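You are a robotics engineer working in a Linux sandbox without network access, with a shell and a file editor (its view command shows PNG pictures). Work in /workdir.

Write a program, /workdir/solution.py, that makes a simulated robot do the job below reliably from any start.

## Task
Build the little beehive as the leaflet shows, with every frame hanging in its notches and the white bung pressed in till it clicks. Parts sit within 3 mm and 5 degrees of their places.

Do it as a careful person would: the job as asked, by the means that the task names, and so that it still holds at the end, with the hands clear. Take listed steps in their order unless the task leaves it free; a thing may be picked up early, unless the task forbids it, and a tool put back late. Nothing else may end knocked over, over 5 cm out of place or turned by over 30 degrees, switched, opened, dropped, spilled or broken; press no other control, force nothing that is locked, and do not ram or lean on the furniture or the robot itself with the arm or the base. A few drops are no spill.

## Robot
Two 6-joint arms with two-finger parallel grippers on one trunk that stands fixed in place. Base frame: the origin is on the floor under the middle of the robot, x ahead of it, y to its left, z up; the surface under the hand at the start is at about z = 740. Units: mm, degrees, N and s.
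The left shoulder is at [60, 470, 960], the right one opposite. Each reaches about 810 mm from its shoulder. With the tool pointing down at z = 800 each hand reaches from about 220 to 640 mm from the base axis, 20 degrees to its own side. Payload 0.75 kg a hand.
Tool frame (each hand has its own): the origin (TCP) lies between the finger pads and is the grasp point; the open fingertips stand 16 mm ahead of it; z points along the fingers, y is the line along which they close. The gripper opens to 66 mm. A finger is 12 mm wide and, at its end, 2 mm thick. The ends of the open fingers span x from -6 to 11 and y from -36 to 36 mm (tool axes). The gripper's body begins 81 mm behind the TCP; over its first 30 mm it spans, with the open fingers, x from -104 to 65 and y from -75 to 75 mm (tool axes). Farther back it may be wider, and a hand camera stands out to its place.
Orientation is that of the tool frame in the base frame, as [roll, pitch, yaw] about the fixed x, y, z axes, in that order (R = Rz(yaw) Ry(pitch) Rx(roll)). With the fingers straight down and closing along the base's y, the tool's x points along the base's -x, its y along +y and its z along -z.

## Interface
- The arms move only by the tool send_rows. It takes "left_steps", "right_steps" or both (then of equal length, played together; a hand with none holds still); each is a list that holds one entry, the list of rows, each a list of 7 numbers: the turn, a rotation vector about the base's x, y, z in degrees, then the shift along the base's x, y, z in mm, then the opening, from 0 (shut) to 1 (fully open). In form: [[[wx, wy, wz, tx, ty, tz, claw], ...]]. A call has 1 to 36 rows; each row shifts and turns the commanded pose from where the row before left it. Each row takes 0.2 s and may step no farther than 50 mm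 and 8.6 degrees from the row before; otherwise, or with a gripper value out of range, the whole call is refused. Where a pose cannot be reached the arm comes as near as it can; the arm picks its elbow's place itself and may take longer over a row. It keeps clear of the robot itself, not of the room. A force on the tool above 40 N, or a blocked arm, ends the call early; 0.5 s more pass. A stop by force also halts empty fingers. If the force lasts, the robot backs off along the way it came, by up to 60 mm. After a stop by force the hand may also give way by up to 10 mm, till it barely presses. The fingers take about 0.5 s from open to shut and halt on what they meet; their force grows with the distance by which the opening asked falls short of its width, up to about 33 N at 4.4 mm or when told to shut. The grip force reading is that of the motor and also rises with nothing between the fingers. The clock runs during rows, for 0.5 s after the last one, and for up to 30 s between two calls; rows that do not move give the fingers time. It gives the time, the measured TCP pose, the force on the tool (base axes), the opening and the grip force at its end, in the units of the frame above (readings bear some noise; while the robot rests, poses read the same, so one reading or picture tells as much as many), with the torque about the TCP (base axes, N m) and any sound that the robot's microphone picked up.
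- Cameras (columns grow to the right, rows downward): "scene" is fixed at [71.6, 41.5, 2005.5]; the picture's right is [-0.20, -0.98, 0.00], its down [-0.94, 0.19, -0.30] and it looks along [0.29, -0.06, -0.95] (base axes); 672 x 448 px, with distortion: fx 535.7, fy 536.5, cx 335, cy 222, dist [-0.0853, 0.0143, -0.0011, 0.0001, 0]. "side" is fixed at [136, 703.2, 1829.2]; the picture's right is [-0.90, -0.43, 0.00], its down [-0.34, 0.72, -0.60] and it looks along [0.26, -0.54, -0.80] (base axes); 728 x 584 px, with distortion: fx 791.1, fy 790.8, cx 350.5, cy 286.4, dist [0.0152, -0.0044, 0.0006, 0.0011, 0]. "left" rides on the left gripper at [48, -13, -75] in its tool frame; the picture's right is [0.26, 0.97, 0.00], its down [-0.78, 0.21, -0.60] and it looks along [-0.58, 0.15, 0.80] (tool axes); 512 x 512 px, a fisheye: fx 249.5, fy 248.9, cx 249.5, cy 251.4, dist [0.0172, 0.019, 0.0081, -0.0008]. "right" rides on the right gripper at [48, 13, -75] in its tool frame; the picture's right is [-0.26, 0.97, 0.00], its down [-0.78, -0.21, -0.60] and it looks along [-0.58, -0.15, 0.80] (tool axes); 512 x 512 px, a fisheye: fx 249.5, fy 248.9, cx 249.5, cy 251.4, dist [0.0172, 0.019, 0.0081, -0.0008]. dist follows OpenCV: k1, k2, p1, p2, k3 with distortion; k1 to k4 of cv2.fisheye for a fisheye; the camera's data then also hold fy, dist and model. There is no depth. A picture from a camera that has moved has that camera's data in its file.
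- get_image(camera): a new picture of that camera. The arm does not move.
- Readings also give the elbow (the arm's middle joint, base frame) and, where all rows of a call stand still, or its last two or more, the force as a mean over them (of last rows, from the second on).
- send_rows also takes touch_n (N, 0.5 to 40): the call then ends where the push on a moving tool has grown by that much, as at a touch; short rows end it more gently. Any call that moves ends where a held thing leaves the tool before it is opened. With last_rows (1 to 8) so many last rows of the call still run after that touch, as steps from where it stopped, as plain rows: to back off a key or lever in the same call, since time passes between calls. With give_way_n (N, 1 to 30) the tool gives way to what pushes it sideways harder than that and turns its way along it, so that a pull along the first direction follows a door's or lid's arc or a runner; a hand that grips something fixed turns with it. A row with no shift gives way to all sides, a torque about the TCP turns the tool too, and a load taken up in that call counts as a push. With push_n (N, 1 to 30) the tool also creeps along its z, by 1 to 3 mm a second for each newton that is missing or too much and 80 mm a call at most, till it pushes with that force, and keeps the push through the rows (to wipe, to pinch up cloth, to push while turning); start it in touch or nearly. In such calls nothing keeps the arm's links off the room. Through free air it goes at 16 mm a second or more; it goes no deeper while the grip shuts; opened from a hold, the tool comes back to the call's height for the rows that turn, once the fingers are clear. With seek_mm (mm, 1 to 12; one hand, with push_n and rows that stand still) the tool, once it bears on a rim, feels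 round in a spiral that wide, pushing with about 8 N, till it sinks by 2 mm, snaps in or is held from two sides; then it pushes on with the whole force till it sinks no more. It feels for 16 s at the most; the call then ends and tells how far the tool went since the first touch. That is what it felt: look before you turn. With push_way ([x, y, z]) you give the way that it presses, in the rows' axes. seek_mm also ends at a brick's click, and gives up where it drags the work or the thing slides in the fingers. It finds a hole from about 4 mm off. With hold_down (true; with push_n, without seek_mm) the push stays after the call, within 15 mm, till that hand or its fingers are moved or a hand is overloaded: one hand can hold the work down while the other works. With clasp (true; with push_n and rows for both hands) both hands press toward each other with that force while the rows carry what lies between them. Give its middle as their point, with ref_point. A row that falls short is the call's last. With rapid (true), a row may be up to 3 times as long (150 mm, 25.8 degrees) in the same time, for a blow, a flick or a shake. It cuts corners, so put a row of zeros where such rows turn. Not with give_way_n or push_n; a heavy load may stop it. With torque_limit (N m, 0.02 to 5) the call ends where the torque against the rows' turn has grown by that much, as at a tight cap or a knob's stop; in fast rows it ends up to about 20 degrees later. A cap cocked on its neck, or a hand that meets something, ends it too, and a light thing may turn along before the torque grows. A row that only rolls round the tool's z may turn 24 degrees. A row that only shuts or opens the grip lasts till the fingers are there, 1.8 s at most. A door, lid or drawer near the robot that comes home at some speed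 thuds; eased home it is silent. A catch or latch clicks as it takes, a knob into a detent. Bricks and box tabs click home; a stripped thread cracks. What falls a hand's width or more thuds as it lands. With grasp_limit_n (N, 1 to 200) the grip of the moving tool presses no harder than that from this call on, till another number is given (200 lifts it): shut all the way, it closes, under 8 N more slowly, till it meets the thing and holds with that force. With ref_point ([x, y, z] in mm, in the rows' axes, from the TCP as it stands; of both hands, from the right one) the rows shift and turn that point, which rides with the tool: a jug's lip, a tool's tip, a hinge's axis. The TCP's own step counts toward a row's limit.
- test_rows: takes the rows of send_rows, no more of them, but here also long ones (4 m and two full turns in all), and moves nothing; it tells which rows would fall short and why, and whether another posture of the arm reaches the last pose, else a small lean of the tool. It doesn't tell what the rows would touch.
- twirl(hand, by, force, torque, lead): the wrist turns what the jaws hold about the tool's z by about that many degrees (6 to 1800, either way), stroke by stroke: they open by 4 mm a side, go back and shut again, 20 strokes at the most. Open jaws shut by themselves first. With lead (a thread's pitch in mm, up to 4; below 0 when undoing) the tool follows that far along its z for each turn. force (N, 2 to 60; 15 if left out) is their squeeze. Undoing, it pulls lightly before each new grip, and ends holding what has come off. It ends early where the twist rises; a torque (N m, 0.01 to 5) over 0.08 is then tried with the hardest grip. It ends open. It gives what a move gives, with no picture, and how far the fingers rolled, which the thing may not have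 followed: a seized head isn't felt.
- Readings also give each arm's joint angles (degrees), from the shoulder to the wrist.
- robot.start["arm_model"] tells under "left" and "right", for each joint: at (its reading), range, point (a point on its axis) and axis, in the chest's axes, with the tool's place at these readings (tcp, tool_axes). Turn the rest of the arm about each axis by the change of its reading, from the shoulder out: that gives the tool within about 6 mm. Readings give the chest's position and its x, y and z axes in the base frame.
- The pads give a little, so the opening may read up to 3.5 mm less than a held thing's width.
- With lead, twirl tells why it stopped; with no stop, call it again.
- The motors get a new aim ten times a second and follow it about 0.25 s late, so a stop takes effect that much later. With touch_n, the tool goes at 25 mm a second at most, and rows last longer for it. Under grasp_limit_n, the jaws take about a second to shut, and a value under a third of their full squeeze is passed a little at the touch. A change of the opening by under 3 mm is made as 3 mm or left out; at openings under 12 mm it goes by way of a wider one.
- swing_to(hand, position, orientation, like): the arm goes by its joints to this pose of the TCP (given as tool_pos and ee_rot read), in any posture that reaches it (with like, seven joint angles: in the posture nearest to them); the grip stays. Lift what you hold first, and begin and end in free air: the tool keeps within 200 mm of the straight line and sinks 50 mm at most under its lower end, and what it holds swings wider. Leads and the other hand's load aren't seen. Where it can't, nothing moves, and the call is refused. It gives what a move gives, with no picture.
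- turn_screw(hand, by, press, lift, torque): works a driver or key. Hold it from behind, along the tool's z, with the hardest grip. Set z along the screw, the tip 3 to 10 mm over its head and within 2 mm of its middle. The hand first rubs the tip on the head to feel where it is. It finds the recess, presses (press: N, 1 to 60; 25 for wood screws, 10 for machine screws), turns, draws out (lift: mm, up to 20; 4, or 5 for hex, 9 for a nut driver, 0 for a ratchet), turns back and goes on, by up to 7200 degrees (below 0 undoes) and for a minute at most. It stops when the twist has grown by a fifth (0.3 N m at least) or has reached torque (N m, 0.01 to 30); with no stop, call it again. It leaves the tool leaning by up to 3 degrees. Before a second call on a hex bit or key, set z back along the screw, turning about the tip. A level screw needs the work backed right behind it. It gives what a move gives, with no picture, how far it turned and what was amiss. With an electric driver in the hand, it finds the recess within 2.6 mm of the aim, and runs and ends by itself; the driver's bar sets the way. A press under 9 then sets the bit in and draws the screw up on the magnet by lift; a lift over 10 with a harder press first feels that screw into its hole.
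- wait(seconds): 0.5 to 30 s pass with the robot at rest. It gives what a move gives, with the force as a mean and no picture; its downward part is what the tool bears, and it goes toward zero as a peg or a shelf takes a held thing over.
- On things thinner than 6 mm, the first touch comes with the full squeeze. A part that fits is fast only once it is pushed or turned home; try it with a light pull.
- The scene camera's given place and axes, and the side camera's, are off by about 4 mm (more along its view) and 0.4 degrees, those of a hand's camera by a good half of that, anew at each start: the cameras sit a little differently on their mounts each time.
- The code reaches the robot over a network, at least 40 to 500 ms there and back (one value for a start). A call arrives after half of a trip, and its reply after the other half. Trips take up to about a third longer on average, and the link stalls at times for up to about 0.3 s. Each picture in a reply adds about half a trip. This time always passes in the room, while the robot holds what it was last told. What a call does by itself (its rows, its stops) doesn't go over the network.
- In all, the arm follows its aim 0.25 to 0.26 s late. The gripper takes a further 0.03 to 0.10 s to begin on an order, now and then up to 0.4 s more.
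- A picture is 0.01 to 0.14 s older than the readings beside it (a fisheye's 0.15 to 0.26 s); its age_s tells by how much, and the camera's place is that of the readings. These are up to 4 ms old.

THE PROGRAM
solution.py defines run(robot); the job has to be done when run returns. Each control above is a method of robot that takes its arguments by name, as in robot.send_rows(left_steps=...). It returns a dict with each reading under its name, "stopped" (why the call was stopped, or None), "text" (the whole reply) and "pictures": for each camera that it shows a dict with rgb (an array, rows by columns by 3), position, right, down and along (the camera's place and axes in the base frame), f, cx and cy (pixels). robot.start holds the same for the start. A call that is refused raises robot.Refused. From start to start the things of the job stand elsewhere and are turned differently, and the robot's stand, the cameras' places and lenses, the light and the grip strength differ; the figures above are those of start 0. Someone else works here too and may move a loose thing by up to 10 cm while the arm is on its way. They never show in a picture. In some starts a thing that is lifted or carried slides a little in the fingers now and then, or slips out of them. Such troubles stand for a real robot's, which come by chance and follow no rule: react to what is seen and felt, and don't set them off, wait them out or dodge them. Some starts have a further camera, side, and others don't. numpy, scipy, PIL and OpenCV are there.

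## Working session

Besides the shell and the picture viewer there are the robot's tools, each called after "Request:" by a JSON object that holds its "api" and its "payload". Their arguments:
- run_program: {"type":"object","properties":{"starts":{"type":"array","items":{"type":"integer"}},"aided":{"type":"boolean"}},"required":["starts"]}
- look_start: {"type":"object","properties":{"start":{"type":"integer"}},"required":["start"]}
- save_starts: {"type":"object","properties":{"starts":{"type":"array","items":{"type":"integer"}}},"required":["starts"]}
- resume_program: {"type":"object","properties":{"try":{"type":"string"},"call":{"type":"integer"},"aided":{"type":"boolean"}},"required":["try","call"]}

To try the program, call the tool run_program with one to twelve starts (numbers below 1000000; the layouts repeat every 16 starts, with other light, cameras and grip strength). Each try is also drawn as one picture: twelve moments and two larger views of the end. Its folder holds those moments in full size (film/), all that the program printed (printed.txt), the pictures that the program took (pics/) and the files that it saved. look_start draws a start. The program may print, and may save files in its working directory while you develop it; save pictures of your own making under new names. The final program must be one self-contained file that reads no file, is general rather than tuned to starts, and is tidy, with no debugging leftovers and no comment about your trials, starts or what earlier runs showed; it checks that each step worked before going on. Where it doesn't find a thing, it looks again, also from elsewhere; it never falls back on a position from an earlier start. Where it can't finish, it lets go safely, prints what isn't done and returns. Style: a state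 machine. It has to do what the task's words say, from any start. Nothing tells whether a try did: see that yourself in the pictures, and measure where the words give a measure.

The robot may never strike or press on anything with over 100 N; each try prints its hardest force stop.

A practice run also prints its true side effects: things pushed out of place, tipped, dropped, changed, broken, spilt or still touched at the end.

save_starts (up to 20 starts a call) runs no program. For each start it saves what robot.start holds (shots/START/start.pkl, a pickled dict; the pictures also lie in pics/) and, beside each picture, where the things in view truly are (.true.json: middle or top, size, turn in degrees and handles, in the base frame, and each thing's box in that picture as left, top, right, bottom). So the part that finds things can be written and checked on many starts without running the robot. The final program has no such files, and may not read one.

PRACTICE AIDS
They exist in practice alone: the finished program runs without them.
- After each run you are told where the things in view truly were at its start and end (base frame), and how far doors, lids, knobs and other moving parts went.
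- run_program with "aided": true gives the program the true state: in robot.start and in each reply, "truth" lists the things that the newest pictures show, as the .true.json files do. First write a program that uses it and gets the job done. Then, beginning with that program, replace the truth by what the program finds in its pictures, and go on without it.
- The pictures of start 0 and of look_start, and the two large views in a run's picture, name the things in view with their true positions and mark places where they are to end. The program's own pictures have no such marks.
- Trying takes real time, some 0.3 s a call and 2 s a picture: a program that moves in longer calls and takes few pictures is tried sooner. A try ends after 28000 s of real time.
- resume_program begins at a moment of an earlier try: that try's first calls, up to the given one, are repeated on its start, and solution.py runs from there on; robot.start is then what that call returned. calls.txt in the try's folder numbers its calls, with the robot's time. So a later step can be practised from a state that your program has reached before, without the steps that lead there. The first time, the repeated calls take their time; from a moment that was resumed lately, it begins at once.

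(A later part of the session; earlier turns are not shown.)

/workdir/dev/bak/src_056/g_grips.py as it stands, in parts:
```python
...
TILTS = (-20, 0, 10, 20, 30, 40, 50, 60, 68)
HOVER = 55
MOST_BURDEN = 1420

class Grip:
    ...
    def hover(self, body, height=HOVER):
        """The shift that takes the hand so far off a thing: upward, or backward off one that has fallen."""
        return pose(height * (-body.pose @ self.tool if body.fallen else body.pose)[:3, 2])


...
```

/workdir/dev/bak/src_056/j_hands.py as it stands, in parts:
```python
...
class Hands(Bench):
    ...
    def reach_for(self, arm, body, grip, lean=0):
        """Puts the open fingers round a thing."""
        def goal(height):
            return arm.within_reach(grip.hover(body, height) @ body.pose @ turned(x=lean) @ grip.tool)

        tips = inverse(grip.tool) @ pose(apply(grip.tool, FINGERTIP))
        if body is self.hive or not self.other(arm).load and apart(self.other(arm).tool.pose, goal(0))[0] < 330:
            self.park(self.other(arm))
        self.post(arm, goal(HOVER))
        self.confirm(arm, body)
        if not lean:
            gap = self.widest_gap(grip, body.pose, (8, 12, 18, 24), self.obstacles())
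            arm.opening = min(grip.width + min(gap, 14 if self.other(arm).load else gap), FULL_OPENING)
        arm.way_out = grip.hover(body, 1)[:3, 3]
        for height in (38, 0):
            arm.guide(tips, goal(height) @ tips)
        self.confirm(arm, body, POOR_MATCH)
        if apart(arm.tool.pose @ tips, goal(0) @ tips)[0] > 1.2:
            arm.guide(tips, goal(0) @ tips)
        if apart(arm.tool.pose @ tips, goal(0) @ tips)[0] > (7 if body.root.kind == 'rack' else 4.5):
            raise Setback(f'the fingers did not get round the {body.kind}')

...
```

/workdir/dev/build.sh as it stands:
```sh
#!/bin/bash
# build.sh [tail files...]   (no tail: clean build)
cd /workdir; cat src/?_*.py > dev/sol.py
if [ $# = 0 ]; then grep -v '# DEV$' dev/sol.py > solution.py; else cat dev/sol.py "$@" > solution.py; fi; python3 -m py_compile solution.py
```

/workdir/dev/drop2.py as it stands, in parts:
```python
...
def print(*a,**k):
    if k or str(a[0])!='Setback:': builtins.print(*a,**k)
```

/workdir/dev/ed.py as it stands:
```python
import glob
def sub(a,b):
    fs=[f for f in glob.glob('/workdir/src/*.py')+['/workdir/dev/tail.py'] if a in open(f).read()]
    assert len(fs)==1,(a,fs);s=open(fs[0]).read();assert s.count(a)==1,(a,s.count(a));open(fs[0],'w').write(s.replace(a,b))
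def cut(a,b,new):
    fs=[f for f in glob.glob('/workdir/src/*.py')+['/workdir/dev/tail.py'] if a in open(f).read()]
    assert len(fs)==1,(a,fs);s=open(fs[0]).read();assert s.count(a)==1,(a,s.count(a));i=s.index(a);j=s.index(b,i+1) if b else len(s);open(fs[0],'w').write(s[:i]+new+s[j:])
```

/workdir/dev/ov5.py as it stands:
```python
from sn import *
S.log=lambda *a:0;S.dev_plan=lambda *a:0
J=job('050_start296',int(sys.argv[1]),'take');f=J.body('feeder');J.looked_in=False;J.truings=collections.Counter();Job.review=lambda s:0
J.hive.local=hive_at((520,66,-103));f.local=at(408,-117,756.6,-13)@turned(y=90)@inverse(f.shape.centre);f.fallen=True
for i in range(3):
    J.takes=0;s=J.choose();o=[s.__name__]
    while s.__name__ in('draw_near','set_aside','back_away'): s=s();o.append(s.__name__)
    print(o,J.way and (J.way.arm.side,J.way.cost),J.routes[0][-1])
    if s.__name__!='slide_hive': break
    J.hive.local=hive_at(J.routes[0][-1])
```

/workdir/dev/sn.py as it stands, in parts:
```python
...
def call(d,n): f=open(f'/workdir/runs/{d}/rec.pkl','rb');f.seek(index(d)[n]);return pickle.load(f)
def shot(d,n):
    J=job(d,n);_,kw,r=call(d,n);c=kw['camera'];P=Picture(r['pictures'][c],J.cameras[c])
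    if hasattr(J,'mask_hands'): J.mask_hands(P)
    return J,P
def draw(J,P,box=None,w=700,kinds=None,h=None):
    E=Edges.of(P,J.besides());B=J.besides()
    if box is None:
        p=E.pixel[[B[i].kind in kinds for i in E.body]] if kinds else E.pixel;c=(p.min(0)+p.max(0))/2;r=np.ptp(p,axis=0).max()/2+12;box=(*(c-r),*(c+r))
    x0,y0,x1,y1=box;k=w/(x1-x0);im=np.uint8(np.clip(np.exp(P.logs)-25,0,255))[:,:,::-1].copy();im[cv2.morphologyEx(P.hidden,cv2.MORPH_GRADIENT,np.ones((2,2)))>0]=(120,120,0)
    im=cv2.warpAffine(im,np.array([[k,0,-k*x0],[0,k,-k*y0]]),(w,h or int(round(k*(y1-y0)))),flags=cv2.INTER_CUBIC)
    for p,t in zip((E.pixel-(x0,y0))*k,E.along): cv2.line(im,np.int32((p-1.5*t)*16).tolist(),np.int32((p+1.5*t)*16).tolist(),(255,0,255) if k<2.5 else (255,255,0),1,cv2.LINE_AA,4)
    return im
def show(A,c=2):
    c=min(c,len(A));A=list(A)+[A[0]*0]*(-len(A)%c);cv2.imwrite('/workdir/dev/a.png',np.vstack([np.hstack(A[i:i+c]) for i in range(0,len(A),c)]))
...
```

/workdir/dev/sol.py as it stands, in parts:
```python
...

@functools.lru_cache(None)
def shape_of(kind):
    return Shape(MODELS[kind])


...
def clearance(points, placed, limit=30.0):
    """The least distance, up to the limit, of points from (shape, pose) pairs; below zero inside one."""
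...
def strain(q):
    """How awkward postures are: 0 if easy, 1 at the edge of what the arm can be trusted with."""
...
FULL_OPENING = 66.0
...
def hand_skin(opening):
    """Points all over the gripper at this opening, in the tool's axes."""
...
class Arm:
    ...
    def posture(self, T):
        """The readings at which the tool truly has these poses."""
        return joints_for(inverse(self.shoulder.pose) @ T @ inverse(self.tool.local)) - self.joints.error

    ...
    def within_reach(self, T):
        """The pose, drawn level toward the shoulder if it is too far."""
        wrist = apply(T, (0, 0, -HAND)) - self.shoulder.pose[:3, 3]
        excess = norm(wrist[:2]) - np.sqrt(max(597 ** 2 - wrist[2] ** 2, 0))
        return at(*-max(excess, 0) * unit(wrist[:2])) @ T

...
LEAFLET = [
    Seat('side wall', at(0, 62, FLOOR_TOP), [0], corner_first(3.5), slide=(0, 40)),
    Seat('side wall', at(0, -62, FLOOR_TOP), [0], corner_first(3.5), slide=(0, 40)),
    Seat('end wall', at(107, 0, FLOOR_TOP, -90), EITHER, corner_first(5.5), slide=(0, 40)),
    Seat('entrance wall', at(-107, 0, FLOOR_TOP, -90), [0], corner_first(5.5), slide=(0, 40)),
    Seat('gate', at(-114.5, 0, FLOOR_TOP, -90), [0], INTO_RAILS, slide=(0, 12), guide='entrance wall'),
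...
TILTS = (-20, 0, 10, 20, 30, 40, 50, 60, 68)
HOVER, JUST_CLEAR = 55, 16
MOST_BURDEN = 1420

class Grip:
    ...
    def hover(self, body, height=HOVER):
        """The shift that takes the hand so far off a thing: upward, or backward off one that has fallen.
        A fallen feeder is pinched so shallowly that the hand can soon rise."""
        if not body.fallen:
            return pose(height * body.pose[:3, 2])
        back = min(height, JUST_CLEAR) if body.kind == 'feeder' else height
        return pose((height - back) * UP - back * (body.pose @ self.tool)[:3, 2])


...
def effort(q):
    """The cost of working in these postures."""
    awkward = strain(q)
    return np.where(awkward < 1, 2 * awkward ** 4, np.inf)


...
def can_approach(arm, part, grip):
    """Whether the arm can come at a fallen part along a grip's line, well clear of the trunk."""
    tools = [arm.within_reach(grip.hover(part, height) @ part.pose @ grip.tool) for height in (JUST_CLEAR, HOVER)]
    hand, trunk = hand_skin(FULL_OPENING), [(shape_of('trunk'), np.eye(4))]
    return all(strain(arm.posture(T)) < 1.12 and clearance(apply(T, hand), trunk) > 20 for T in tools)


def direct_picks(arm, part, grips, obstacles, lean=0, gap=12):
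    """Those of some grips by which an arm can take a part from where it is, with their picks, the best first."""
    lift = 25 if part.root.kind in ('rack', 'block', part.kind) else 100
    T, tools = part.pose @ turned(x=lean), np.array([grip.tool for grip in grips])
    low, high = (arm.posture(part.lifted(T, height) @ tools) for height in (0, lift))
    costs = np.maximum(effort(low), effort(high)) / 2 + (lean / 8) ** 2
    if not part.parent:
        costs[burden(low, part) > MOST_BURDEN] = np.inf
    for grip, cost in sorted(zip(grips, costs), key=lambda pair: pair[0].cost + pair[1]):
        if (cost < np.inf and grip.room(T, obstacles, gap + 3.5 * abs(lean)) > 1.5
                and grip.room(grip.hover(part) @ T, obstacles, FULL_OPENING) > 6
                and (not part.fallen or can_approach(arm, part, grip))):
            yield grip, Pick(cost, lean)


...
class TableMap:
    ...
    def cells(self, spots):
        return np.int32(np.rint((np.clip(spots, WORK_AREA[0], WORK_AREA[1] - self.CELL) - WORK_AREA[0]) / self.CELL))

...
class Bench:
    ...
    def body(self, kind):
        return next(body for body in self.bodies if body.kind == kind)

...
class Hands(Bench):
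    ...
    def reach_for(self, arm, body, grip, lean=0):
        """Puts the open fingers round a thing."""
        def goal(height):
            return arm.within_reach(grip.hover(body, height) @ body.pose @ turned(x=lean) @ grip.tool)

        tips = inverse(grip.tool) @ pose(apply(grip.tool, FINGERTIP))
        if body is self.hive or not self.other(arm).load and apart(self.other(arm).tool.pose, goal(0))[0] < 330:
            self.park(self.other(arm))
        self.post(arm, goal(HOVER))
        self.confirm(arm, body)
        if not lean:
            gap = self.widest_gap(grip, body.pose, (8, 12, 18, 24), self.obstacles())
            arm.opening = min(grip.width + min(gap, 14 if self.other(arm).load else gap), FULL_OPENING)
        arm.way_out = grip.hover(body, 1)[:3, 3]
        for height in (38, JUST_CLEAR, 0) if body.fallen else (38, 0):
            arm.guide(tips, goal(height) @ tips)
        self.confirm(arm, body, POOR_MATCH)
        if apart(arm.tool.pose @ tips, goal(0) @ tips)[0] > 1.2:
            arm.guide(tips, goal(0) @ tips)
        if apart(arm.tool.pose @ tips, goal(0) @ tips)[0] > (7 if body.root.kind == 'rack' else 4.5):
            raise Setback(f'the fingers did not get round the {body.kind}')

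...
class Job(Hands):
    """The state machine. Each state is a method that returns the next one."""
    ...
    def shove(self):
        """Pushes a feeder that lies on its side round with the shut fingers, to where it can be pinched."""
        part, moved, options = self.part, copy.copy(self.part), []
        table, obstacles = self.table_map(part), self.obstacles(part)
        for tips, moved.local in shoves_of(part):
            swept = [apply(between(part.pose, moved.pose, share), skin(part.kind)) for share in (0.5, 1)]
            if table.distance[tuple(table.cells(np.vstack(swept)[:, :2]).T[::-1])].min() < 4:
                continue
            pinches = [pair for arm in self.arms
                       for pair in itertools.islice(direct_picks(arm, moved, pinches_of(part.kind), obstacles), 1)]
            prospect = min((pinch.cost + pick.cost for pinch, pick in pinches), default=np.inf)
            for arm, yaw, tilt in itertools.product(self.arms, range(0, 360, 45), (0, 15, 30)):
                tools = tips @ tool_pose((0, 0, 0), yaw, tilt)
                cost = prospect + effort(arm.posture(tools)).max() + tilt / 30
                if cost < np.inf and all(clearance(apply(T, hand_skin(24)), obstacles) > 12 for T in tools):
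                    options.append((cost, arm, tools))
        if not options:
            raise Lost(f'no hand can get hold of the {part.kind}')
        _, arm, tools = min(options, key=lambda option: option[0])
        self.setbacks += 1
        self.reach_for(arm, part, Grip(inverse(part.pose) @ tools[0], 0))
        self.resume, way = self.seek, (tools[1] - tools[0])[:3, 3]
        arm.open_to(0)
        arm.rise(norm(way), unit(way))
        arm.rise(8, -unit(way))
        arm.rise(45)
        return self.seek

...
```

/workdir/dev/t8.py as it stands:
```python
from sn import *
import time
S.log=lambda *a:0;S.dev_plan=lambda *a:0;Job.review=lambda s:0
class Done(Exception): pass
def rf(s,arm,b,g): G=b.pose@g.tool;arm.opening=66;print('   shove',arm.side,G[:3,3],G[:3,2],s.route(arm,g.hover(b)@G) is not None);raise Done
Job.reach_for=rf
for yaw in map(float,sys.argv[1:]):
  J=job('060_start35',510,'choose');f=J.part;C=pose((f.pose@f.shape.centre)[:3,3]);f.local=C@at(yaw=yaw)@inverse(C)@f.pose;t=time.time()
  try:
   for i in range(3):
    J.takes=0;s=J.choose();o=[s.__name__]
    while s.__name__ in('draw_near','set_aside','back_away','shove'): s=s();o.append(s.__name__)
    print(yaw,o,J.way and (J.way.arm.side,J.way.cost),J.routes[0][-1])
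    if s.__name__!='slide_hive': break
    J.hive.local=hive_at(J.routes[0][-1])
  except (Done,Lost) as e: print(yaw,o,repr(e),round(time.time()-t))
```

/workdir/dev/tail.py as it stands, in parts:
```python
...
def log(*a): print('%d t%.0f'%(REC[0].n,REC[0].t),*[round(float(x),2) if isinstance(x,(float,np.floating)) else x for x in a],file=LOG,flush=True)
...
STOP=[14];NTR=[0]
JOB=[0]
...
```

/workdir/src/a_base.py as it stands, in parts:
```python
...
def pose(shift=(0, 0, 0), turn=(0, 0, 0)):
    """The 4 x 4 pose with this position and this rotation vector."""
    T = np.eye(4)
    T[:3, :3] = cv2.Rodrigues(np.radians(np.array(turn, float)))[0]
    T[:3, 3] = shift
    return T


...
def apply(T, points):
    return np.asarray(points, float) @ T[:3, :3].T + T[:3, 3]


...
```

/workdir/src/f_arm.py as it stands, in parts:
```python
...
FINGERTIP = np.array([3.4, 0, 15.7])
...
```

```bash
cd /workdir/dev; cat > resume.txt <<'E'
053_start35/seek0498
JOB[0]=J;J.looked_in=False;J.truings=collections.Counter();STOP[0]=4;Job.open_seats=lambda s:[seat for seat in LEAFLET if seat not in s.fitted] if len(s.fitted)<7 else []
J.first=True;Job.dn=Job.draw_near
def draw_near(s):
    f,s.first=s.first,False
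    return s.shove if f else s.dn()
Job.draw_near=draw_near
E
```

```text
(no output)
```

Request:
{"api": "resume_program", "payload": {"try": "053_start35", "call": 498, "aided": true}}

```text
start 35: the program ran to its end; ended at 1493 s after 98 calls; force stops 0; side effects: hv feeder is still touched; picture: runs/062_start35/film.png
truly, at the start (base frame, mm): hive floor middle [489.0, -54.0, 809.0], turned -85.0 degrees; notched side wall middle [531.0, 281.0, 798.0], turned -90.0 degrees; notched side wall middle [583.0, 281.0, 798.0], turned -90.0 degrees; end wall middle [479.0, 213.0, 798.0], turned -90.0 degrees; entrance wall middle [475.0, 349.0, 798.0], turned -90.0 degrees; wax frame middle [331.0, 352.0, 808.0], turned -78.0 degrees; wax frame middle [341.0, 309.0, 808.0], turned -78.0 degrees; wax frame middle [350.0, 267.0, 808.0], turned -78.0 degrees; wax frame middle [360.0, 224.0, 808.0], turned -78.0 degrees; queen excluder middle [369.0, 181.0, 802.0], turned -78.0 degrees; candy feeder middle [325.0, -167.0, 782.0], turned 128.0 degrees; entrance gate middle [281.0, 57.0, 770.0], turned -68.0 degrees; crown board middle [312.0, -415.0, 751.0], turned -80.0 degrees; hive roof middle [512.0, -428.0, 768.0], turned 90.0 degrees; feed hole bung middle [298.0, -258.0, 750.0], turned -82.0 degrees; small parts block middle [301.0, 35.0, 753.0], turned -68.0 degrees
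truly, at the end (base frame, mm): hive floor middle [455.0, 31.0, 809.0], turned -109.0 degrees; notched side wall middle [390.0, 31.0, 802.0], turned -109.0 degrees; notched side wall middle [507.0, -9.0, 802.0], turned -109.0 degrees; end wall middle [414.0, -89.0, 802.0], turned -19.0 degrees; entrance wall middle [485.0, 118.0, 802.0], turned 161.0 degrees; wax frame middle [321.0, 365.0, 808.0], turned -74.0 degrees; wax frame middle [333.0, 323.0, 808.0], turned -74.0 degrees; wax frame middle [344.0, 281.0, 808.0], turned -74.0 degrees; wax frame middle [356.0, 239.0, 808.0], turned -74.0 degrees; queen excluder middle [368.0, 197.0, 802.0], turned -74.0 degrees; candy feeder middle [474.0, -173.0, 757.0], turned -134.0 degrees; entrance gate middle [490.0, 130.0, 778.0], turned 161.0 degrees; crown board middle [312.0, -415.0, 751.0], turned -80.0 degrees; hive roof middle [512.0, -428.0, 768.0], turned 90.0 degrees; feed hole bung middle [298.0, -258.0, 750.0], turned -82.0 degrees; small parts block middle [302.0, 36.0, 753.0], turned -68.0 degrees
Setback: the feeder is not where it was
Setback: the feeder has moved
Setback: the feeder is not where it was
Setback: the feeder is not where it was
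```

```bash
cd /workdir; cut -c1-190 runs/062_start35/log.txt | grep -v "VOTE" | sed -n 10,75p
```

```text
509 t1112 == choose feeder 
510 t1112   look scene.8 lea1.0 roo.8 rac.8 sid.8 sid.9 end.9 ent.7 cra.9 fra.6 fra.7 fra.7 fra.4 exc.9 cro.8 fee.9 flo.7 blo.9
510 t1112 == draw_near feeder 
510 t1112 == shove feeder 
512 t1157   look right.9 roo.9 end.0 cro.9 fee.8 flo.7 bun1.0
525 t1183   look right.9 roo.9 cro.9 fee.9 bun1.0
529 t1194 == seek feeder 
534 t1208   look right.4 lea.0 roo1.0 rac.7 sid.4 sid.3 end.1 ent.7 cra.6 fra.8 exc.3 cro.9 flo.2 bun.9
534 t1208 TRACE feeder 0 [ 420.1 -193.9  798.9] z [ 0.8 -0.6  0.1] yaw -131 tilt 82 [([435.0, -204.0, 757.0], -131.0, 90)]
537 t1218   look right.6 lea.0 roo.9 sid.4 end.1 cro.8 flo.1 bun.9
537 t1218 TRACE feeder 0.79 [ 443.2 -200.6  756.5] z [-0.7 -0.8 -0.0] yaw -167 tilt 90 [([435.0, -204.0, 757.0], -131.0, 90)]
539 t1237   look right.6 lea.1 roo1.0 end.2 cra.8 cro.8 flo.2 blo.9
539 t1237 TRACE feeder 0.78 [ 443.1 -200.3  756.5] z [-0.7 -0.8 -0.0] yaw 158 tilt 90 [([435.0, -204.0, 757.0], -131.0, 90)]
539 t1237 == choose feeder 
540 t1237   look scene.7 lea1.0 roo.8 rac.8 sid.5 sid.6 end.1 ent.2 cra.9 fra.6 fra.7 fra.6 fra.4 exc.9 cro.8 fee.9 flo.4 blo.9 bun.9
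540 t1237 == draw_near feeder 
540 t1237 == set_aside feeder 
540 t1237 == take feeder right grip [ 2.3 -0.0 89.8] tilt 47 lean 0 slide 0 cost 2.1
543 t1280   look right.5 roo.6 end.2 cro.9 fee.9 flo.0 bun.9
543 t1280 TROUBLE the feeder is not where it was
543 t1280 == recover feeder 
546 t1286 == choose feeder 
548 t1292   look scene.7 lea1.0 roo.7 rac.8 sid.5 sid.6 end.1 ent.2 cra.9 fra.6 fra.7 fra.7 fra.4 exc.9 cro.9 fee.9 flo.4 blo.9 bun1.0
548 t1292   look scene.8 lea1.0 roo.7 rac.8 sid.8 sid.9 end.9 ent.7 cra.9 fra.6 fra.7 fra.7 fra.4 exc.9 cro.9 fee.4 flo.8 blo.9 bun1.0
550 t1300   look right.8 lea.1 roo.9 rac.5 sid.9 sid.9 end.8 ent.6 cra.4 exc1.0 fee.5 flo.8
550 t1300 == draw_near feeder 
550 t1300 == set_aside feeder 
550 t1300 == take feeder right grip [ 0.6 -0.0 90.1] tilt 47 lean 0 slide 0 cost 2.2
553 t1321   look right.6 roo.7 sid.4 end.0 cro.9 fee.9 flo.4 bun1.0
559 t1333   look right.5 roo.8 end.0 cro.8 fee.1 flo.7
559 t1333 TROUBLE the feeder has moved
559 t1333 == recover feeder 
562 t1340 == choose feeder 
563 t1340   look scene.5 lea1.0 roo.8 rac.5 sid.2 sid.3 end.3 ent.2 cra.5 fra.2 fra.2 fra.1 fra.2 exc.2 cro.9 fee.9 flo.4 blo.9 bun.9
563 t1340   look scene.6 lea1.0 roo.8 rac.5 sid.2 sid.3 end.3 ent.1 cra.9 fra.6 fra.8 fra.7 fra.4 exc.9 cro.9 fee.9 flo.4 blo.9 bun.9
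565 t1347   look left.6 lea.1 rac.5 sid.4 end.4 ent.2 cra.6 fra.8 fra.8 fra.7 fra.6 exc.9 cro.5 flo.3 bun.8
565 t1347 == draw_near feeder 
565 t1347 == set_aside feeder 
565 t1347 == take feeder right grip [ 2.2 -0.0 90.6] tilt 49 lean 0 slide 0 cost 2.0
567 t1363   look right.6 roo.7 sid.2 end.1 cro.9 fee.9 flo.2 bun.9
567 t1363 TROUBLE the feeder is not where it was
567 t1363 == recover feeder 
573 t1374 == choose feeder 
576 t1388   look scene.7 lea1.0 roo.7 rac.5 sid.2 sid.3 end.3 ent.2 cra.9 fra.6 fra.8 fra.7 fra.4 exc.9 cro.9 fee.9 flo.4 blo.9 bun1.0
576 t1388   look scene.7 lea1.0 roo.7 rac.6 sid.8 sid.9 end.9 ent.6 cra.9 fra.6 fra.8 fra.7 fra.4 exc.9 cro.9 fee.4 flo.8 blo.9 bun1.0
578 t1396   look left.7 lea.0 roo.8 sid.8 sid.8 end.4 ent.9 cro.9 flo.7 blo.7
578 t1396 == draw_near feeder 
578 t1396 == set_aside feeder 
578 t1396 == seek feeder 
583 t1422   look right.7 lea.2 roo1.0 rac.3 sid.5 sid.7 end.7 ent.7 cra.8 fra1.0 exc.5 cro.9 flo.7 bun.7
583 t1422 TRACE feeder 0 [ 466.3 -186.7  765.6] z [-0.6 -0.8 -0.0] yaw 139 tilt 90 [([457.0, -188.0, 757.0], -125.0, 90)]
586 t1432   look right.9 lea.1 roo.9 sid.9 end.8 cro.9 flo.8 bun1.0
586 t1432 TRACE feeder 0.76 [ 465.0 -183.8  756.4] z [-0.6 -0.8 -0.0] yaw -131 tilt 90 [([457.0, -188.0, 757.0], -125.0, 90)]
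588 t1449   look right.8 lea.0 roo1.0 end.8 cra.8 cro.9 flo.6 blo.9
588 t1449 TRACE feeder 0.77 [ 465.0 -183.9  756.2] z [-0.6 -0.8 -0.0] yaw -162 tilt 90 [([457.0, -188.0, 757.0], -125.0, 90)]
588 t1449 == choose feeder 
589 t1449   look scene.8 lea1.0 roo.8 rac.6 sid.8 sid.9 end.9 ent.6 cra.9 fra.6 fra.8 fra.7 fra.4 exc.9 cro.8 fee.8 flo.8 blo.9 bun1.0
589 t1449 == draw_near feeder 
589 t1449 == set_aside feeder 
589 t1449 == take feeder right grip [ 0.1 -0.0 90.8] tilt 48 lean 0 slide 0 cost 1.7
592 t1484   look right.8 roo.8 end.9 cro.9 fee.9 flo.5 bun.9
596 t1492   look right.3 roo.8 sid.0 end.1 cro.9 fee.1 flo.1
596 t1492 TROUBLE the feeder is not where it was
596 t1492 Traceback (most recent call last):
  File "solution.py", line 2359, in run
    state = state()
```

View /workdir/runs/062_start35/film.png

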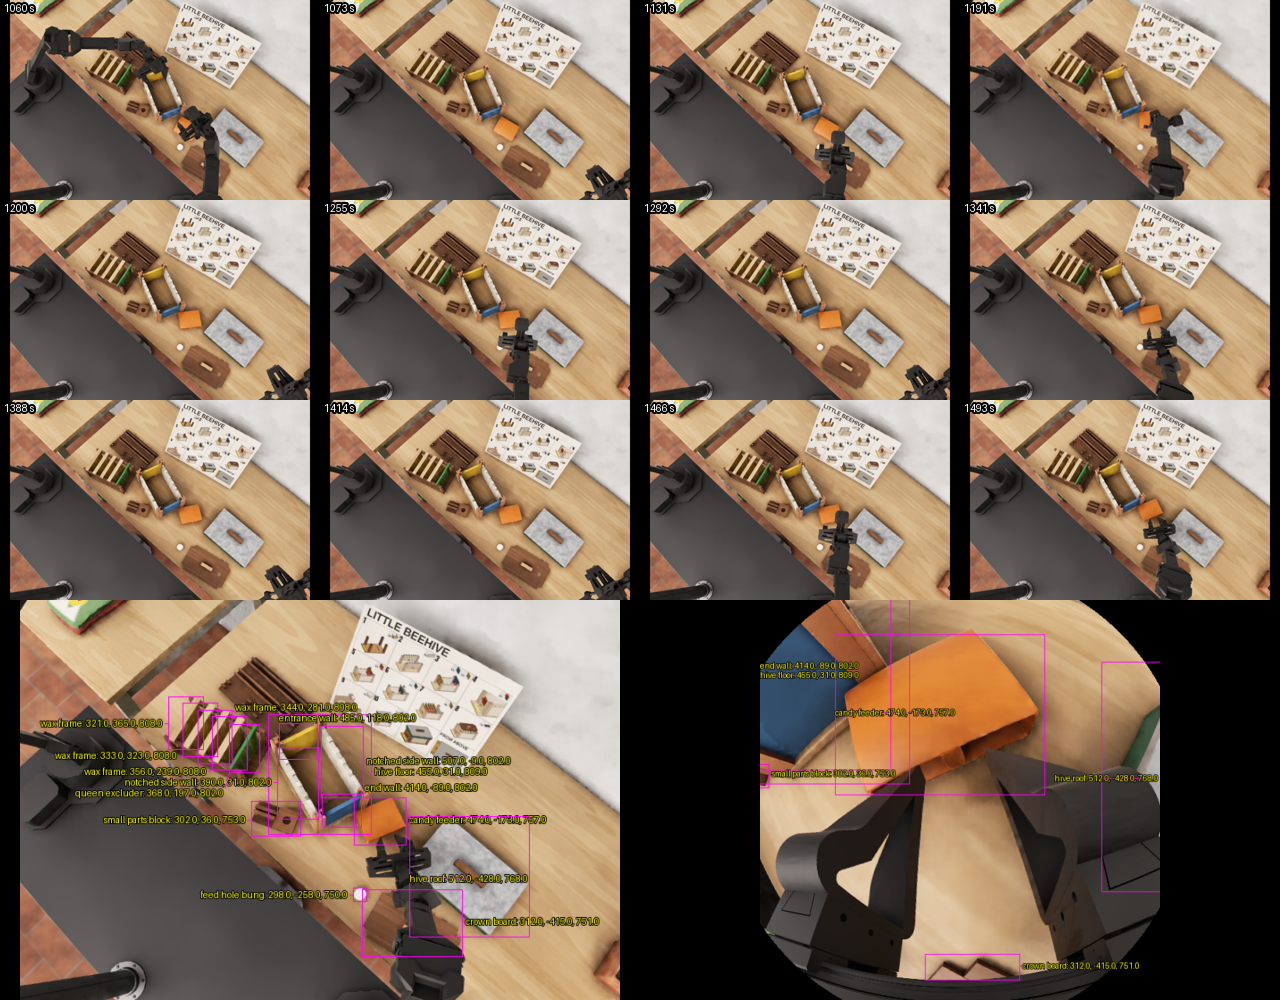

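```bash
cd /workdir/dev; export OMP_NUM_THREADS=1; cat > t9.py <<'E'
from sn import *
d='062_start35';A=[]
for n in (592,596):
    J,P=shot(d,n);A.append(draw(J,P,(60,20,440,330),560));arm=J.way.arm;f=J.part
    print(n,f.parent,(f.pose@f.shape.centre)[:3,3],'tip',apply(arm.tool.pose,FINGERTIP),'goal',apply(f.pose@J.way.grip.tool,FINGERTIP),arm.tool.pose[:3,2],arm.tool.pose[:3,0],apply(J.way.grip.tool,FINGERTIP))
show(A)
for n in range(590,597):
    name,kw,r=call(d,n)
    if name=='send_rows':
        R=np.array(kw['right_steps'][0]);print(n,len(R),R[:,:6].sum(0),r['stopped'],r['right_tool_pos'],r['right_joint angles'],r['right_contact_force'],r['right_gripper_width'])
    else: print(n,name,[t['centre'] for t in r.get('truth',[]) if 'feeder' in t['name']])
E
python3 t9.py; sed -n 95,188p ../src/f_arm.py
```

```text
592 None [ 465.2 -184.1  756.2] tip [ 436.8 -222.5  796.6] goal [ 444.3 -213.0  746.8] [ 0.4  0.5 -0.7] [0.4 0.6 0.7] [-9.3  0.0 77.8]
596 None [ 465.2 -184.1  755.7] tip [ 460.4 -212.7  769.5] goal [ 444.2 -213.1  746.3] [ 0.4  0.6 -0.7] [0.4 0.6 0.7] [-9.3  0.0 77.8]
590 36 [  36.3   38.6 -161.2   41.5   19.4 -115.7] None [424.4, -238.5, 816.3] [23.7, 19.7, 0.0, 129.9, 112.8, 20.8, 46.9] [2.0, 0.7, 3.0] 65.9
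591 4 [ 0.2 -0.8 -0.1  2.9  0.7 -2.3] None [424.1, -239.3, 807.1] [23.8, 21.2, 0.0, 130.0, 116.1, 21.0, 43.5] [-0.8, -0.5, 1.1] 65.9
592 get_image [[457.0, -188.0, 757.0]]
593 8 [  0.4  -0.0   0.1   2.8   0.6 -15.6] None [426.0, -238.8, 791.9] [23.5, 24.5, 0.0, 129.6, 122.5, 23.2, 36.4] [-0.9, -0.4, 2.7] 34.8
594 8 [ -0.1   0.0  -0.1   0.4  -0.3 -22.6] None [432.6, -238.3, 780.4] [23.0, 27.5, 0.0, 128.8, 128.5, 25.7, 30.1] [-8.3, -8.9, 16.4] 34.8
595 9 [ -0.1  -0.0   0.1   6.1   9.2 -11.8] None [447.6, -231.3, 779.4] [23.3, 29.4, 0.0, 126.1, 131.3, 26.0, 28.9] [-11.3, -14.4, 26.6] 34.4
596 get_image [[474.0, -173.0, 757.0]]
        kept = np.exp(-abs(q - self.joints.reading).max() / 4)
        P, slot = self.tool.belief.covariance, self.tool.slot
        P[slot] *= kept
        P[:, slot] *= kept
        self.tool.local = between(np.eye(4), self.tool.local, kept)
        self.tool.loosen(self.WOBBLE * np.sqrt(1 - kept ** 2))
        self.joints.read(q)

    def as_read(self, q):
        return pose(SHOULDER[self.side]) @ links(q)[-1]

    def pose_at(self, q):
        return self.shoulder.pose @ links(q + self.joints.error)[-1] @ self.tool.local

    def spine(self):
        """Points along the arm, from the shoulder to the tool."""
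        joints = apply(self.shoulder.pose, [T[:3, 3] for T in links(self.joints.reading)])
        return np.linspace(joints[:-1], joints[1:], 6).reshape(-1, 3)

    def posture(self, T):
        """The readings at which the tool truly has these poses."""
        return joints_for(inverse(self.shoulder.pose) @ T @ inverse(self.tool.local)) - self.joints.error

    def leads(self, q):
        """How far the command must lie from the reading to turn each joint down (row 0) or up (row 1)."""
        chain, weight = np.array(links(q)), WEIGHT.get(self.load.kind, 0.3) if self.load else 0
        outward = np.cross((0, 0, -0.01), np.einsum('nij,nj->ni', chain[:, :3, :3], JOINT_AXES))
        wrist, tool = (((end - chain)[:, :3, 3] * outward).sum(1) for end in chain[-2:])
        return self.learnt + self.drift + self.FRICTION - wrist * self.ARM_SAG - tool * self.HAND_SAG * (1 + weight / 2)

    def swing(self, q):
        """Goes to a posture by the robot's own planner, which also sets the command afresh."""
        T = self.as_read(q)
        angles = Rotation.from_matrix(T[:3, :3]).as_euler('xyz', degrees=True)
        mirror = -1 if self.side == 'left' else 1
        like = np.insert(q * (mirror, 1, 1, mirror, 1, mirror), 2, 0)
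        self.note(self.robot.swing_to(hand=self.side, position=T[:3, 3].tolist(), orientation=angles.tolist(),
                                      like=like.tolist()))
        self.command, self.command_known, self.urge = T, True, np.zeros(6)

    def send(self, rows):
        rows = [[*map(float, row), self.opening / FULL_OPENING] for row in rows]
        for first in range(0, len(rows), 36):
            reply = self.note(self.robot.send_rows(**{self.side + '_steps': [rows[first:first + 36]]}))
            trouble = reply['stopped'] or next((key for key in reply if 'out of reach' in key), None)
            if trouble:
                self.command, self.command_known, self.urge = self.as_read(self.joints.reading), False, np.zeros(6)
                raise Setback(f'the {self.side} arm stopped: {trouble}')

    def order(self):
        return joints_for(inverse(pose(SHOULDER[self.side])) @ self.command)

    def rows_to(self, order, step=45):
        """Rows that move the command to these joint angles. A burdened shoulder can lift only slowly."""
        order = np.clip(order + self.urge, *self.RANGE)
        T, rows = self.as_read(order), []
        distance, angle = apart(self.command, T)
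        lift = (self.order()[1] - order[1]) / np.interp(burden(order, self.load), (900, 1330, 1470), (5, 1.4, 0.2))
        for left in range(int(max(distance / step, angle / 8.4, lift)) + 1, 0, -1):
            here = self.command[:3, 3]      # the robot takes a row to 0.01 degrees and 0.1 mm
            turn, shift = np.round(turn_of(T @ inverse(self.command)) / left, 2), np.round((T[:3, 3] - here) / left, 1)
            self.command = pose(here + shift, turn) @ pose(-here) @ self.command
            rows.append(np.r_[turn, shift])
        return rows

    def follow(self, postures, urge=None):
        """Passes through postures and comes to rest softly. In touch with something, each joint is urged on
        by so many degrees; in free air the joints' friction is learnt on the way."""
        start = here = self.joints.reading
        order = self.order() - self.urge
        self.urge = np.zeros(6) if urge is None else urge
        self.drift = self.drift * np.exp(-abs(postures[-1] - start).max() / 15)
        before, last = [start, *postures][-2:]
        way, rows = np.zeros(6, int), []
        for q in (*postures[:-1], 0.7 * last + 0.3 * before, last):
            moves = abs(q - here) > 0.01
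            way, here = np.where(moves, np.sign(q - here), way), np.where(moves, q, here)
            lead = np.where(way < 0, *self.leads(q))
            if not rows:
                rows = self.rows_to(np.where(moves, start + lead, order))      # takes up the slack first
            order = np.where(moves, q + lead, order)
            rows += self.rows_to(order)
        hold = order + self.STICKY * abs(way) * 0.6 * (self.leads(last).mean(0) - lead)
        self.send(rows + [np.zeros(6)] * 2 + self.rows_to(order if self.urge.any() else hold))
        surprise = np.clip(order - self.joints.reading - lead, -0.8, 0.8) * abs(way)
        if urge is None:
            self.learnt = self.learnt + 0.08 * surprise * np.array([way < 0, way > 0])
            self.drift = self.drift + 0.25 * surprise

    def relax(self):
        """Stays where it is and presses on nothing."""
        self.urge = np.zeros(6)
        self.send(self.rows_to(self.joints.reading + self.leads(self.joints.reading).mean(0), 15))
```

View /workdir/dev/a.png

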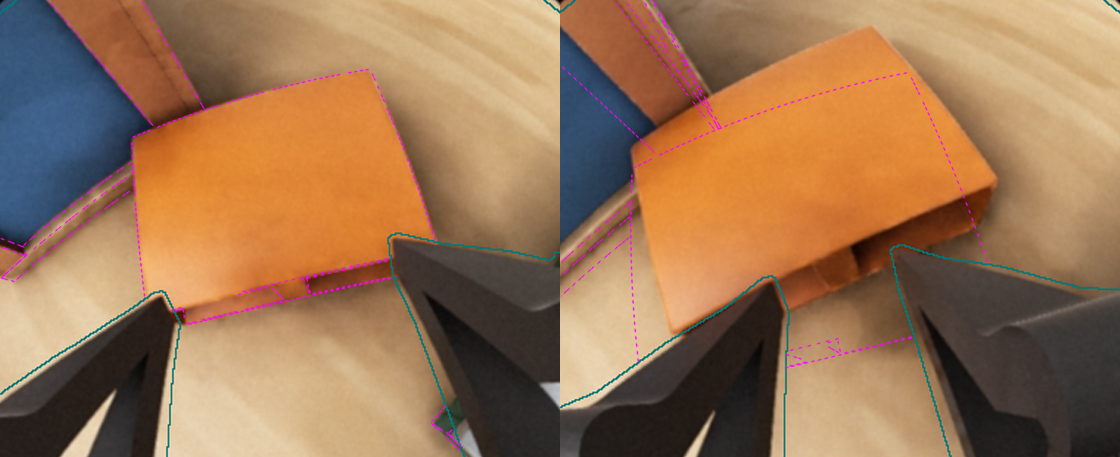

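```bash
cd /workdir/dev; export OMP_NUM_THREADS=1 OPENBLAS_NUM_THREADS=1; python3 - <<'E'
from ed import *
cut('''        """The shift that takes the hand so far off a thing: upward, or backward off one that has fallen.
''','\n\n@functools','''        """The shift that takes the hand so far off a thing: upward, or backward off one that has fallen."""
        return pose(height * (-body.pose @ self.tool if body.fallen else body.pose)[:3, 2])
''')
sub('HOVER, JUST_CLEAR = 55, 16\n','HOVER = 55\n')
sub('        for height in (38, JUST_CLEAR, 0) if body.fallen else (38, 0):\n','        for height in (38, 0):\n')
cut('''    tools = [arm.within_reach(grip.hover(part, height)''','\n\ndef direct_picks','''    T = arm.within_reach(grip.hover(part) @ part.pose @ grip.tool)
    room = clearance(apply(T, hand_skin(FULL_OPENING)), [(shape_of('trunk'), np.eye(4))])
    return room > 20 and strain(arm.posture(T)) < 1.12
''')
sub('''            if table.distance[tuple(table.cells(np.vstack(swept)[:, :2]).T[::-1])].min() < 4:
                continue
''','''            room = table.distance[tuple(table.cells(np.vstack(swept)[:, :2]).T[::-1])].min()
            if room < 4:
                continue
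''')
sub('''cost = prospect + effort(arm.posture(tools)).max() + tilt / 30''','''cost = prospect + (25 / room) ** 2 + effort(arm.posture(tools)).max() + tilt / 30''')
sub('''            for arm, yaw, tilt in itertools.product(self.arms, range(0, 360, 45)''','''            log('SHOVE', room, prospect, (moved.pose @ part.shape.centre)[:2, 3], moved.pose[:2, 2])  # DEV
            for arm, yaw, tilt in itertools.product(self.arms, range(0, 360, 45)''')
E
./build.sh dev/tail.py; sed -i 's/^S.log=lambda \*a:0;/S.log=lambda *a:os.environ.get("V") and print(*a);/' t8.py; V=1 python3 t8.py 0 2>&1 | tail -25 & python3 t8.py 45 90 135 180 225 270 315 2>&1 | tail -25; wait; python3 ov5.py 351 2>&1 | tail -3
```

```text
0.0 ['draw_near', 'set_aside', 'back_away', 'slide_hive'] None [596.1  -9.3 -78.7]
SHOVE 23.323807579381203 1.6067283093691151 [ 406.5 -199.3] [-0.7 -0.7]
SHOVE 32.55764119219941 1.0268486472695573 [ 412.0 -197.1] [-0.4 -0.9]
SHOVE 22.80350850198276 0.9853032319201483 [ 438.9 -210.3] [-1.0 -0.2]
SHOVE 30.59411708155671 0.7988921408118379 [ 463.4 -205.2] [-1.0 -0.2]
SHOVE 7.211102550927978 1.794154429966502 [ 413.6 -233.3] [-0.9  0.4]
SHOVE 14.142135623730951 0.7959415171803748 [ 419.5 -233.1] [-0.7  0.7]
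SHOVE 8.0 inf [ 366.3 -206.2] [-0.7 -0.7]
SHOVE 10.0 3.6845294293838973 [ 359.3 -202.0] [-0.4 -0.9]
SHOVE 30.265491900843113 inf [ 385.7 -175.4] [-1.0 -0.2]
SHOVE 31.04834939252005 inf [ 380.6 -150.9] [-1.0 -0.2]
SHOVE 28.0 1.7927065402142557 [ 415.8 -195.9] [-0.9  0.4]
SHOVE 22.360679774997898 0.7959415171803748 [ 420.6 -189.3] [-0.7  0.7]
SHOVE 4.0 1.409935850389517 [ 383.2 -239.6] [-0.7 -0.7]
SHOVE 4.47213595499958 inf [ 376.2 -205.6] [-0.9  0.4]
   shove right [ 339.7 -271.8  771.7] [ 0.0 -0.0 -1.0] True
0.0 ['draw_near', 'set_aside', 'back_away', 'shove'] Done() 24
45.0 ['pick_up'] ('left', np.float64(8.735205964549595)) [ 446.1    0.7 -116.2]
90.0 ['draw_near', 'set_aside', 'take'] ('right', np.float64(2.3966950587235267)) [ 445.8    0.6 -116.3]
135.0 ['pick_up'] ('left', np.float64(8.065058556101286)) [ 446.1    0.7 -116.2]
180.0 ['draw_near', 'set_aside', 'back_away', 'slide_hive'] None [ 516.1   60.7 -168.7]
180.0 ['draw_near', 'set_aside', 'take'] ('right', np.float64(2.5681695822824655)) [ 516.1   60.7 -168.7]
225.0 ['draw_near', 'set_aside', 'back_away', 'slide_hive'] None [ 506.1   60.7 -183.7]
225.0 ['draw_near', 'set_aside', 'take'] ('right', np.float64(3.4328375453602646)) [ 506.1   60.7 -183.7]
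270.0 ['slide_hive'] None [ 486.1  -19.3 -146.2]
270.0 ['slide_hive'] None [466.1 -39.3  26.3]
270.0 ['slide_hive'] None [506.1  -9.3  33.8]
315.0 ['draw_near', 'set_aside', 'back_away', 'slide_hive'] None [516.1   0.7 -33.7]
315.0 ['draw_near', 'set_aside', 'take'] ('right', np.float64(3.5741916987562563)) [516.1   0.7 -33.7]
['draw_near', 'set_aside', 'back_away', 'slide_hive'] None [580.0  66.0 -50.5]
['draw_near', 'set_aside', 'take'] ('right', np.float64(1.8173016554379775)) [580.0  66.0 -50.5]
```

```bash
cd /workdir/dev; head -2 resume.txt > r.tmp; mv r.tmp resume.txt
```

```text
(no output)
```

Request:
{"api": "resume_program", "payload": {"try": "053_start35", "call": 498, "aided": true}}

```text
start 35: the program ran to its end; ended at 1903 s after 313 calls; force stops 0; side effects: none; picture: runs/063_start35/film.png
truly, at the start (base frame, mm): hive floor middle [489.0, -54.0, 809.0], turned -85.0 degrees; notched side wall middle [531.0, 281.0, 798.0], turned -90.0 degrees; notched side wall middle [583.0, 281.0, 798.0], turned -90.0 degrees; end wall middle [479.0, 213.0, 798.0], turned -90.0 degrees; entrance wall middle [475.0, 349.0, 798.0], turned -90.0 degrees; wax frame middle [331.0, 352.0, 808.0], turned -78.0 degrees; wax frame middle [341.0, 309.0, 808.0], turned -78.0 degrees; wax frame middle [350.0, 267.0, 808.0], turned -78.0 degrees; wax frame middle [360.0, 224.0, 808.0], turned -78.0 degrees; queen excluder middle [369.0, 181.0, 802.0], turned -78.0 degrees; candy feeder middle [325.0, -167.0, 782.0], turned 128.0 degrees; entrance gate middle [281.0, 57.0, 770.0], turned -68.0 degrees; crown board middle [312.0, -415.0, 751.0], turned -80.0 degrees; hive roof middle [512.0, -428.0, 768.0], turned 90.0 degrees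; feed hole bung middle [298.0, -258.0, 750.0], turned -82.0 degrees; small parts block middle [301.0, 35.0, 753.0], turned -68.0 degrees
truly, at the end (base frame, mm): hive floor middle [508.0, -1.0, 809.0], turned -109.0 degrees; notched side wall middle [443.0, -1.0, 802.0], turned -109.0 degrees; notched side wall middle [561.0, -40.0, 802.0], turned -109.0 degrees; end wall middle [468.0, -122.0, 802.0], turned -19.0 degrees; entrance wall middle [537.0, 86.0, 802.0], turned 162.0 degrees; wax frame middle [331.0, 352.0, 808.0], turned -78.0 degrees; wax frame middle [341.0, 309.0, 808.0], turned -78.0 degrees; wax frame middle [350.0, 267.0, 808.0], turned -78.0 degrees; wax frame middle [360.0, 224.0, 808.0], turned -78.0 degrees; queen excluder middle [487.0, -66.0, 803.0], turned -108.0 degrees; candy feeder middle [478.0, -92.0, 794.0], turned -108.0 degrees; entrance gate middle [541.0, 98.0, 778.0], turned 162.0 degrees; crown board middle [312.0, -415.0, 751.0], turned -80.0 degrees; hive roof middle [512.0, -428.0, 768.0], turned 90.0 degrees; feed hole bung middle [298.0, -258.0, 750.0], turned -82.0 degrees
The hive is built.
```

```bash
cd /workdir; cut -c1-175 runs/063_start35/log.txt | grep -v "VOTE\| look \|SHOVE\|slide miss" | sed -n 8,90p
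```

```text
510 t1111 == draw_near feeder 
510 t1111 == set_aside feeder 
510 t1111 == back_away feeder 
510 t1111 == slide_hive feeder 
533 t1187 == choose feeder 
534 t1187 == draw_near feeder 
534 t1187 == set_aside feeder 
534 t1187 == back_away feeder 
534 t1187 == shove feeder 
546 t1226 == seek feeder 
551 t1240 TRACE feeder 0 [ 445.1 -192.3  764.2] z [-0.8 -0.7  0.0] yaw 133 tilt 90 [([436.0, -193.0, 757.0], -141.0, 90)]
554 t1250 TRACE feeder 0.8 [ 444.0 -190.3  756.8] z [-0.8 -0.6  0.0] yaw 39 tilt 90 [([436.0, -193.0, 757.0], -141.0, 90)]
556 t1265 TRACE feeder 0.78 [ 444.1 -190.4  756.6] z [-0.8 -0.6  0.0] yaw 106 tilt 90 [([436.0, -193.0, 757.0], -141.0, 90)]
556 t1265 == choose feeder 
557 t1265 == draw_near feeder 
557 t1265 == set_aside feeder 
557 t1265 == back_away feeder 
557 t1265 == slide_hive feeder 
579 t1324 == choose feeder 
580 t1324 == draw_near feeder 
580 t1324 == set_aside feeder 
580 t1324 == seek feeder 
585 t1345 TRACE feeder 0 [ 443.8 -187.3  762.1] z [0.8 0.6 0.1] yaw 70 tilt 84 [([436.0, -193.0, 757.0], -141.0, 90)]
588 t1355 TRACE feeder 0.8 [ 443.9 -190.8  756.9] z [-0.8 -0.6 -0.0] yaw -130 tilt 90 [([436.0, -193.0, 757.0], -141.0, 90)]
590 t1373 TRACE feeder 0.8 [ 443.8 -190.3  756.9] z [-0.8 -0.6  0.0] yaw -27 tilt 90 [([436.0, -193.0, 757.0], -141.0, 90)]
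590 t1373 == choose feeder 
591 t1373 == draw_near feeder 
591 t1373 == set_aside feeder 
591 t1373 == back_away feeder 
591 t1373 == slide_hive feeder 
617 t1448 == choose feeder 
618 t1448 == draw_near feeder 
618 t1448 == set_aside feeder 
618 t1448 == back_away feeder 
618 t1448 == shove feeder 
628 t1499 == seek feeder 
635 t1524 TRACE feeder 0 [ 419.5 -125.9  757.1] z [-0.9 -0.3  0.0] yaw 49 tilt 88 [([410.0, -129.0, 757.0], -161.0, 90)]
638 t1534 TRACE feeder 0.91 [ 418.1 -125.5  756.5] z [ 0.9  0.3 -0.0] yaw -158 tilt 90 [([410.0, -129.0, 757.0], -161.0, 90)]
640 t1549 TRACE feeder 0.85 [ 417.6 -125.9  756.2] z [-0.9 -0.3  0.0] yaw -59 tilt 90 [([410.0, -129.0, 757.0], -161.0, 90)]
640 t1549 == choose feeder 
641 t1549 == draw_near feeder 
641 t1549 == set_aside feeder 
641 t1549 == take feeder right grip [ 5.5 -0.0 89.1] tilt 45 lean 0 slide 0 cost 2.4
653 t1594 == carry feeder 
659 t1611 == insert feeder 
662 t1614   steer z20 miss [ 1.4  0.0 -1.4 -0.0 -0.2  0.1] hand [ 0.0 -0.9  0.8] Fz -1.0 T-B [ 0.3  0.9 -0.8] tilt 0
665 t1618   steer z-0 miss [-0.0  1.2  0.4  0.1  0.1  0.1] hand [-0.1 -0.7  1.0] Fz 1.3 T-B [ 0.0  1.1 -0.3] tilt 0
665 t1618 == release feeder 
668 t1624 == check feeder 
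671 t1626 CHECK feeder [-0.7  1.1  0.0 -0.0  0.0 -0.3] T-B [0.1 1.2 0.0] tilt 0
671 t1626 == choose feeder 
672 t1626 plan 7 [501.0  69.5   3.6] fee->(511,-0,-109)
672 t1626 == slide_hive feeder 
703 t1700 == choose feeder 
704 t1700 plan 2 [ 514.7    2.8 -107.9] 
704 t1700 == take feeder right grip [-2.8  0.0 89.0] tilt 20 lean 0 slide 4.0 cost 0.4
719 t1737 == carry feeder 
724 t1749 == insert feeder 
727 t1752   steer z140 miss [ 0.0 -0.5 -0.2  0.1 -0.1  0.1] hand [ 0.6 -0.1 -0.3] Fz -3.4 T-B [-0.3  1.5 -0.8] tilt 1
733 t1762   steer z106 miss [ 0.0 -0.5  0.0 -0.1 -0.0  0.0] hand [ 0.6  0.2 -0.3] Fz -1.5 T-B [-0.4  1.3 -0.0] tilt 1
736 t1766   steer z70 miss [-0.2  0.4 -0.6  0.1 -0.1  0.2] hand [ 0.6  0.5 -0.1] Fz -1.7 T-B [-0.3  1.6 -0.4] tilt 1
742 t1776   steer z11 miss [ 0.3  1.2  0.6  0.3 -0.0  0.0] hand [0.7 0.1 0.1] Fz 0.6 T-B [-0.6  1.9 -0.6] tilt 1
745 t1780   steer z11 miss [ 0.6  0.4  0.8  0.3 -0.3  0.1] hand [ 0.8 -0.1  0.4] Fz -0.1 T-B [-1.2  1.4 -0.8] tilt 1
751 t1789   steer z4 miss [-0.2 -0.4 -0.1 -0.1 -0.3  0.1] hand [ 0.8 -0.1  0.7] Fz -1.2 T-B [-1.3  1.6 -0.9] tilt 0
751 t1789 == release feeder 
754 t1796 == check feeder 
757 t1797 CHECK feeder [-0.1  0.1  0.2 -0.5  0.2  0.3] T-B [-1.8  0.8 -0.2] tilt 0
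757 t1797 == choose feeder 
758 t1797 plan 2 [ 514.5    2.8 -107.7] 
758 t1797 == take excluder left grip [ -0.0 -37.5   4.9] tilt 40 lean 0 slide 0.0 cost 0.3
774 t1838 == carry excluder 
779 t1850 == insert excluder 
783 t1855   steer z112 miss [-1.1  0.7  0.4  0.3  0.1  0.3] hand [-0.2  0.1  0.3] Fz -0.4 T-B [-0.6  0.5  0.3] tilt 6
786 t1859   steer z88 miss [-0.5  0.3  0.3  0.0  0.2  0.2] hand [-0.2  0.1  0.4] Fz -0.3 T-B [-0.6  0.2 -0.6] tilt 6
790 t1864   steer z87 miss [-0.3  0.5  0.3  0.1  0.4 -0.0] hand [-0.2  0.1  0.4] Fz -0.4 T-B [-0.6  0.4 -0.6] tilt 6
793 t1867   steer z70 miss [ 0.4  0.9 -0.7 -0.5  0.2  0.2] hand [-0.3  0.8  0.9] Fz -1.1 T-B [-0.9  0.6  0.7] tilt 2
796 t1871   steer z48 miss [ 0.9 -0.1  0.4  0.7 -0.1 -0.1] hand [-0.3  0.2  0.4] Fz 0.8 T-B [-0.4  0.9 -0.4] tilt 1
800 t1877   steer z13 miss [-0.0 -0.1  0.3  0.3 -0.0 -0.0] hand [-0.3 -0.0  0.1] Fz -0.6 T-B [-0.3  0.9 -0.3] tilt 0
803 t1880   steer z-0 miss [-0.0 -0.3  0.3  0.1  0.0 -0.1] hand [-0.5 -0.0  0.1] Fz 0.7 T-B [-1.3  0.9 -0.3] tilt 0
803 t1880 == release excluder 
806 t1887 == check excluder 
809 t1889 CHECK excluder [ 0.5  0.6  0.0 -0.1 -0.0  0.3] T-B [-0.2  0.7 -0.0] tilt 0
809 t1889 == choose excluder 
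```

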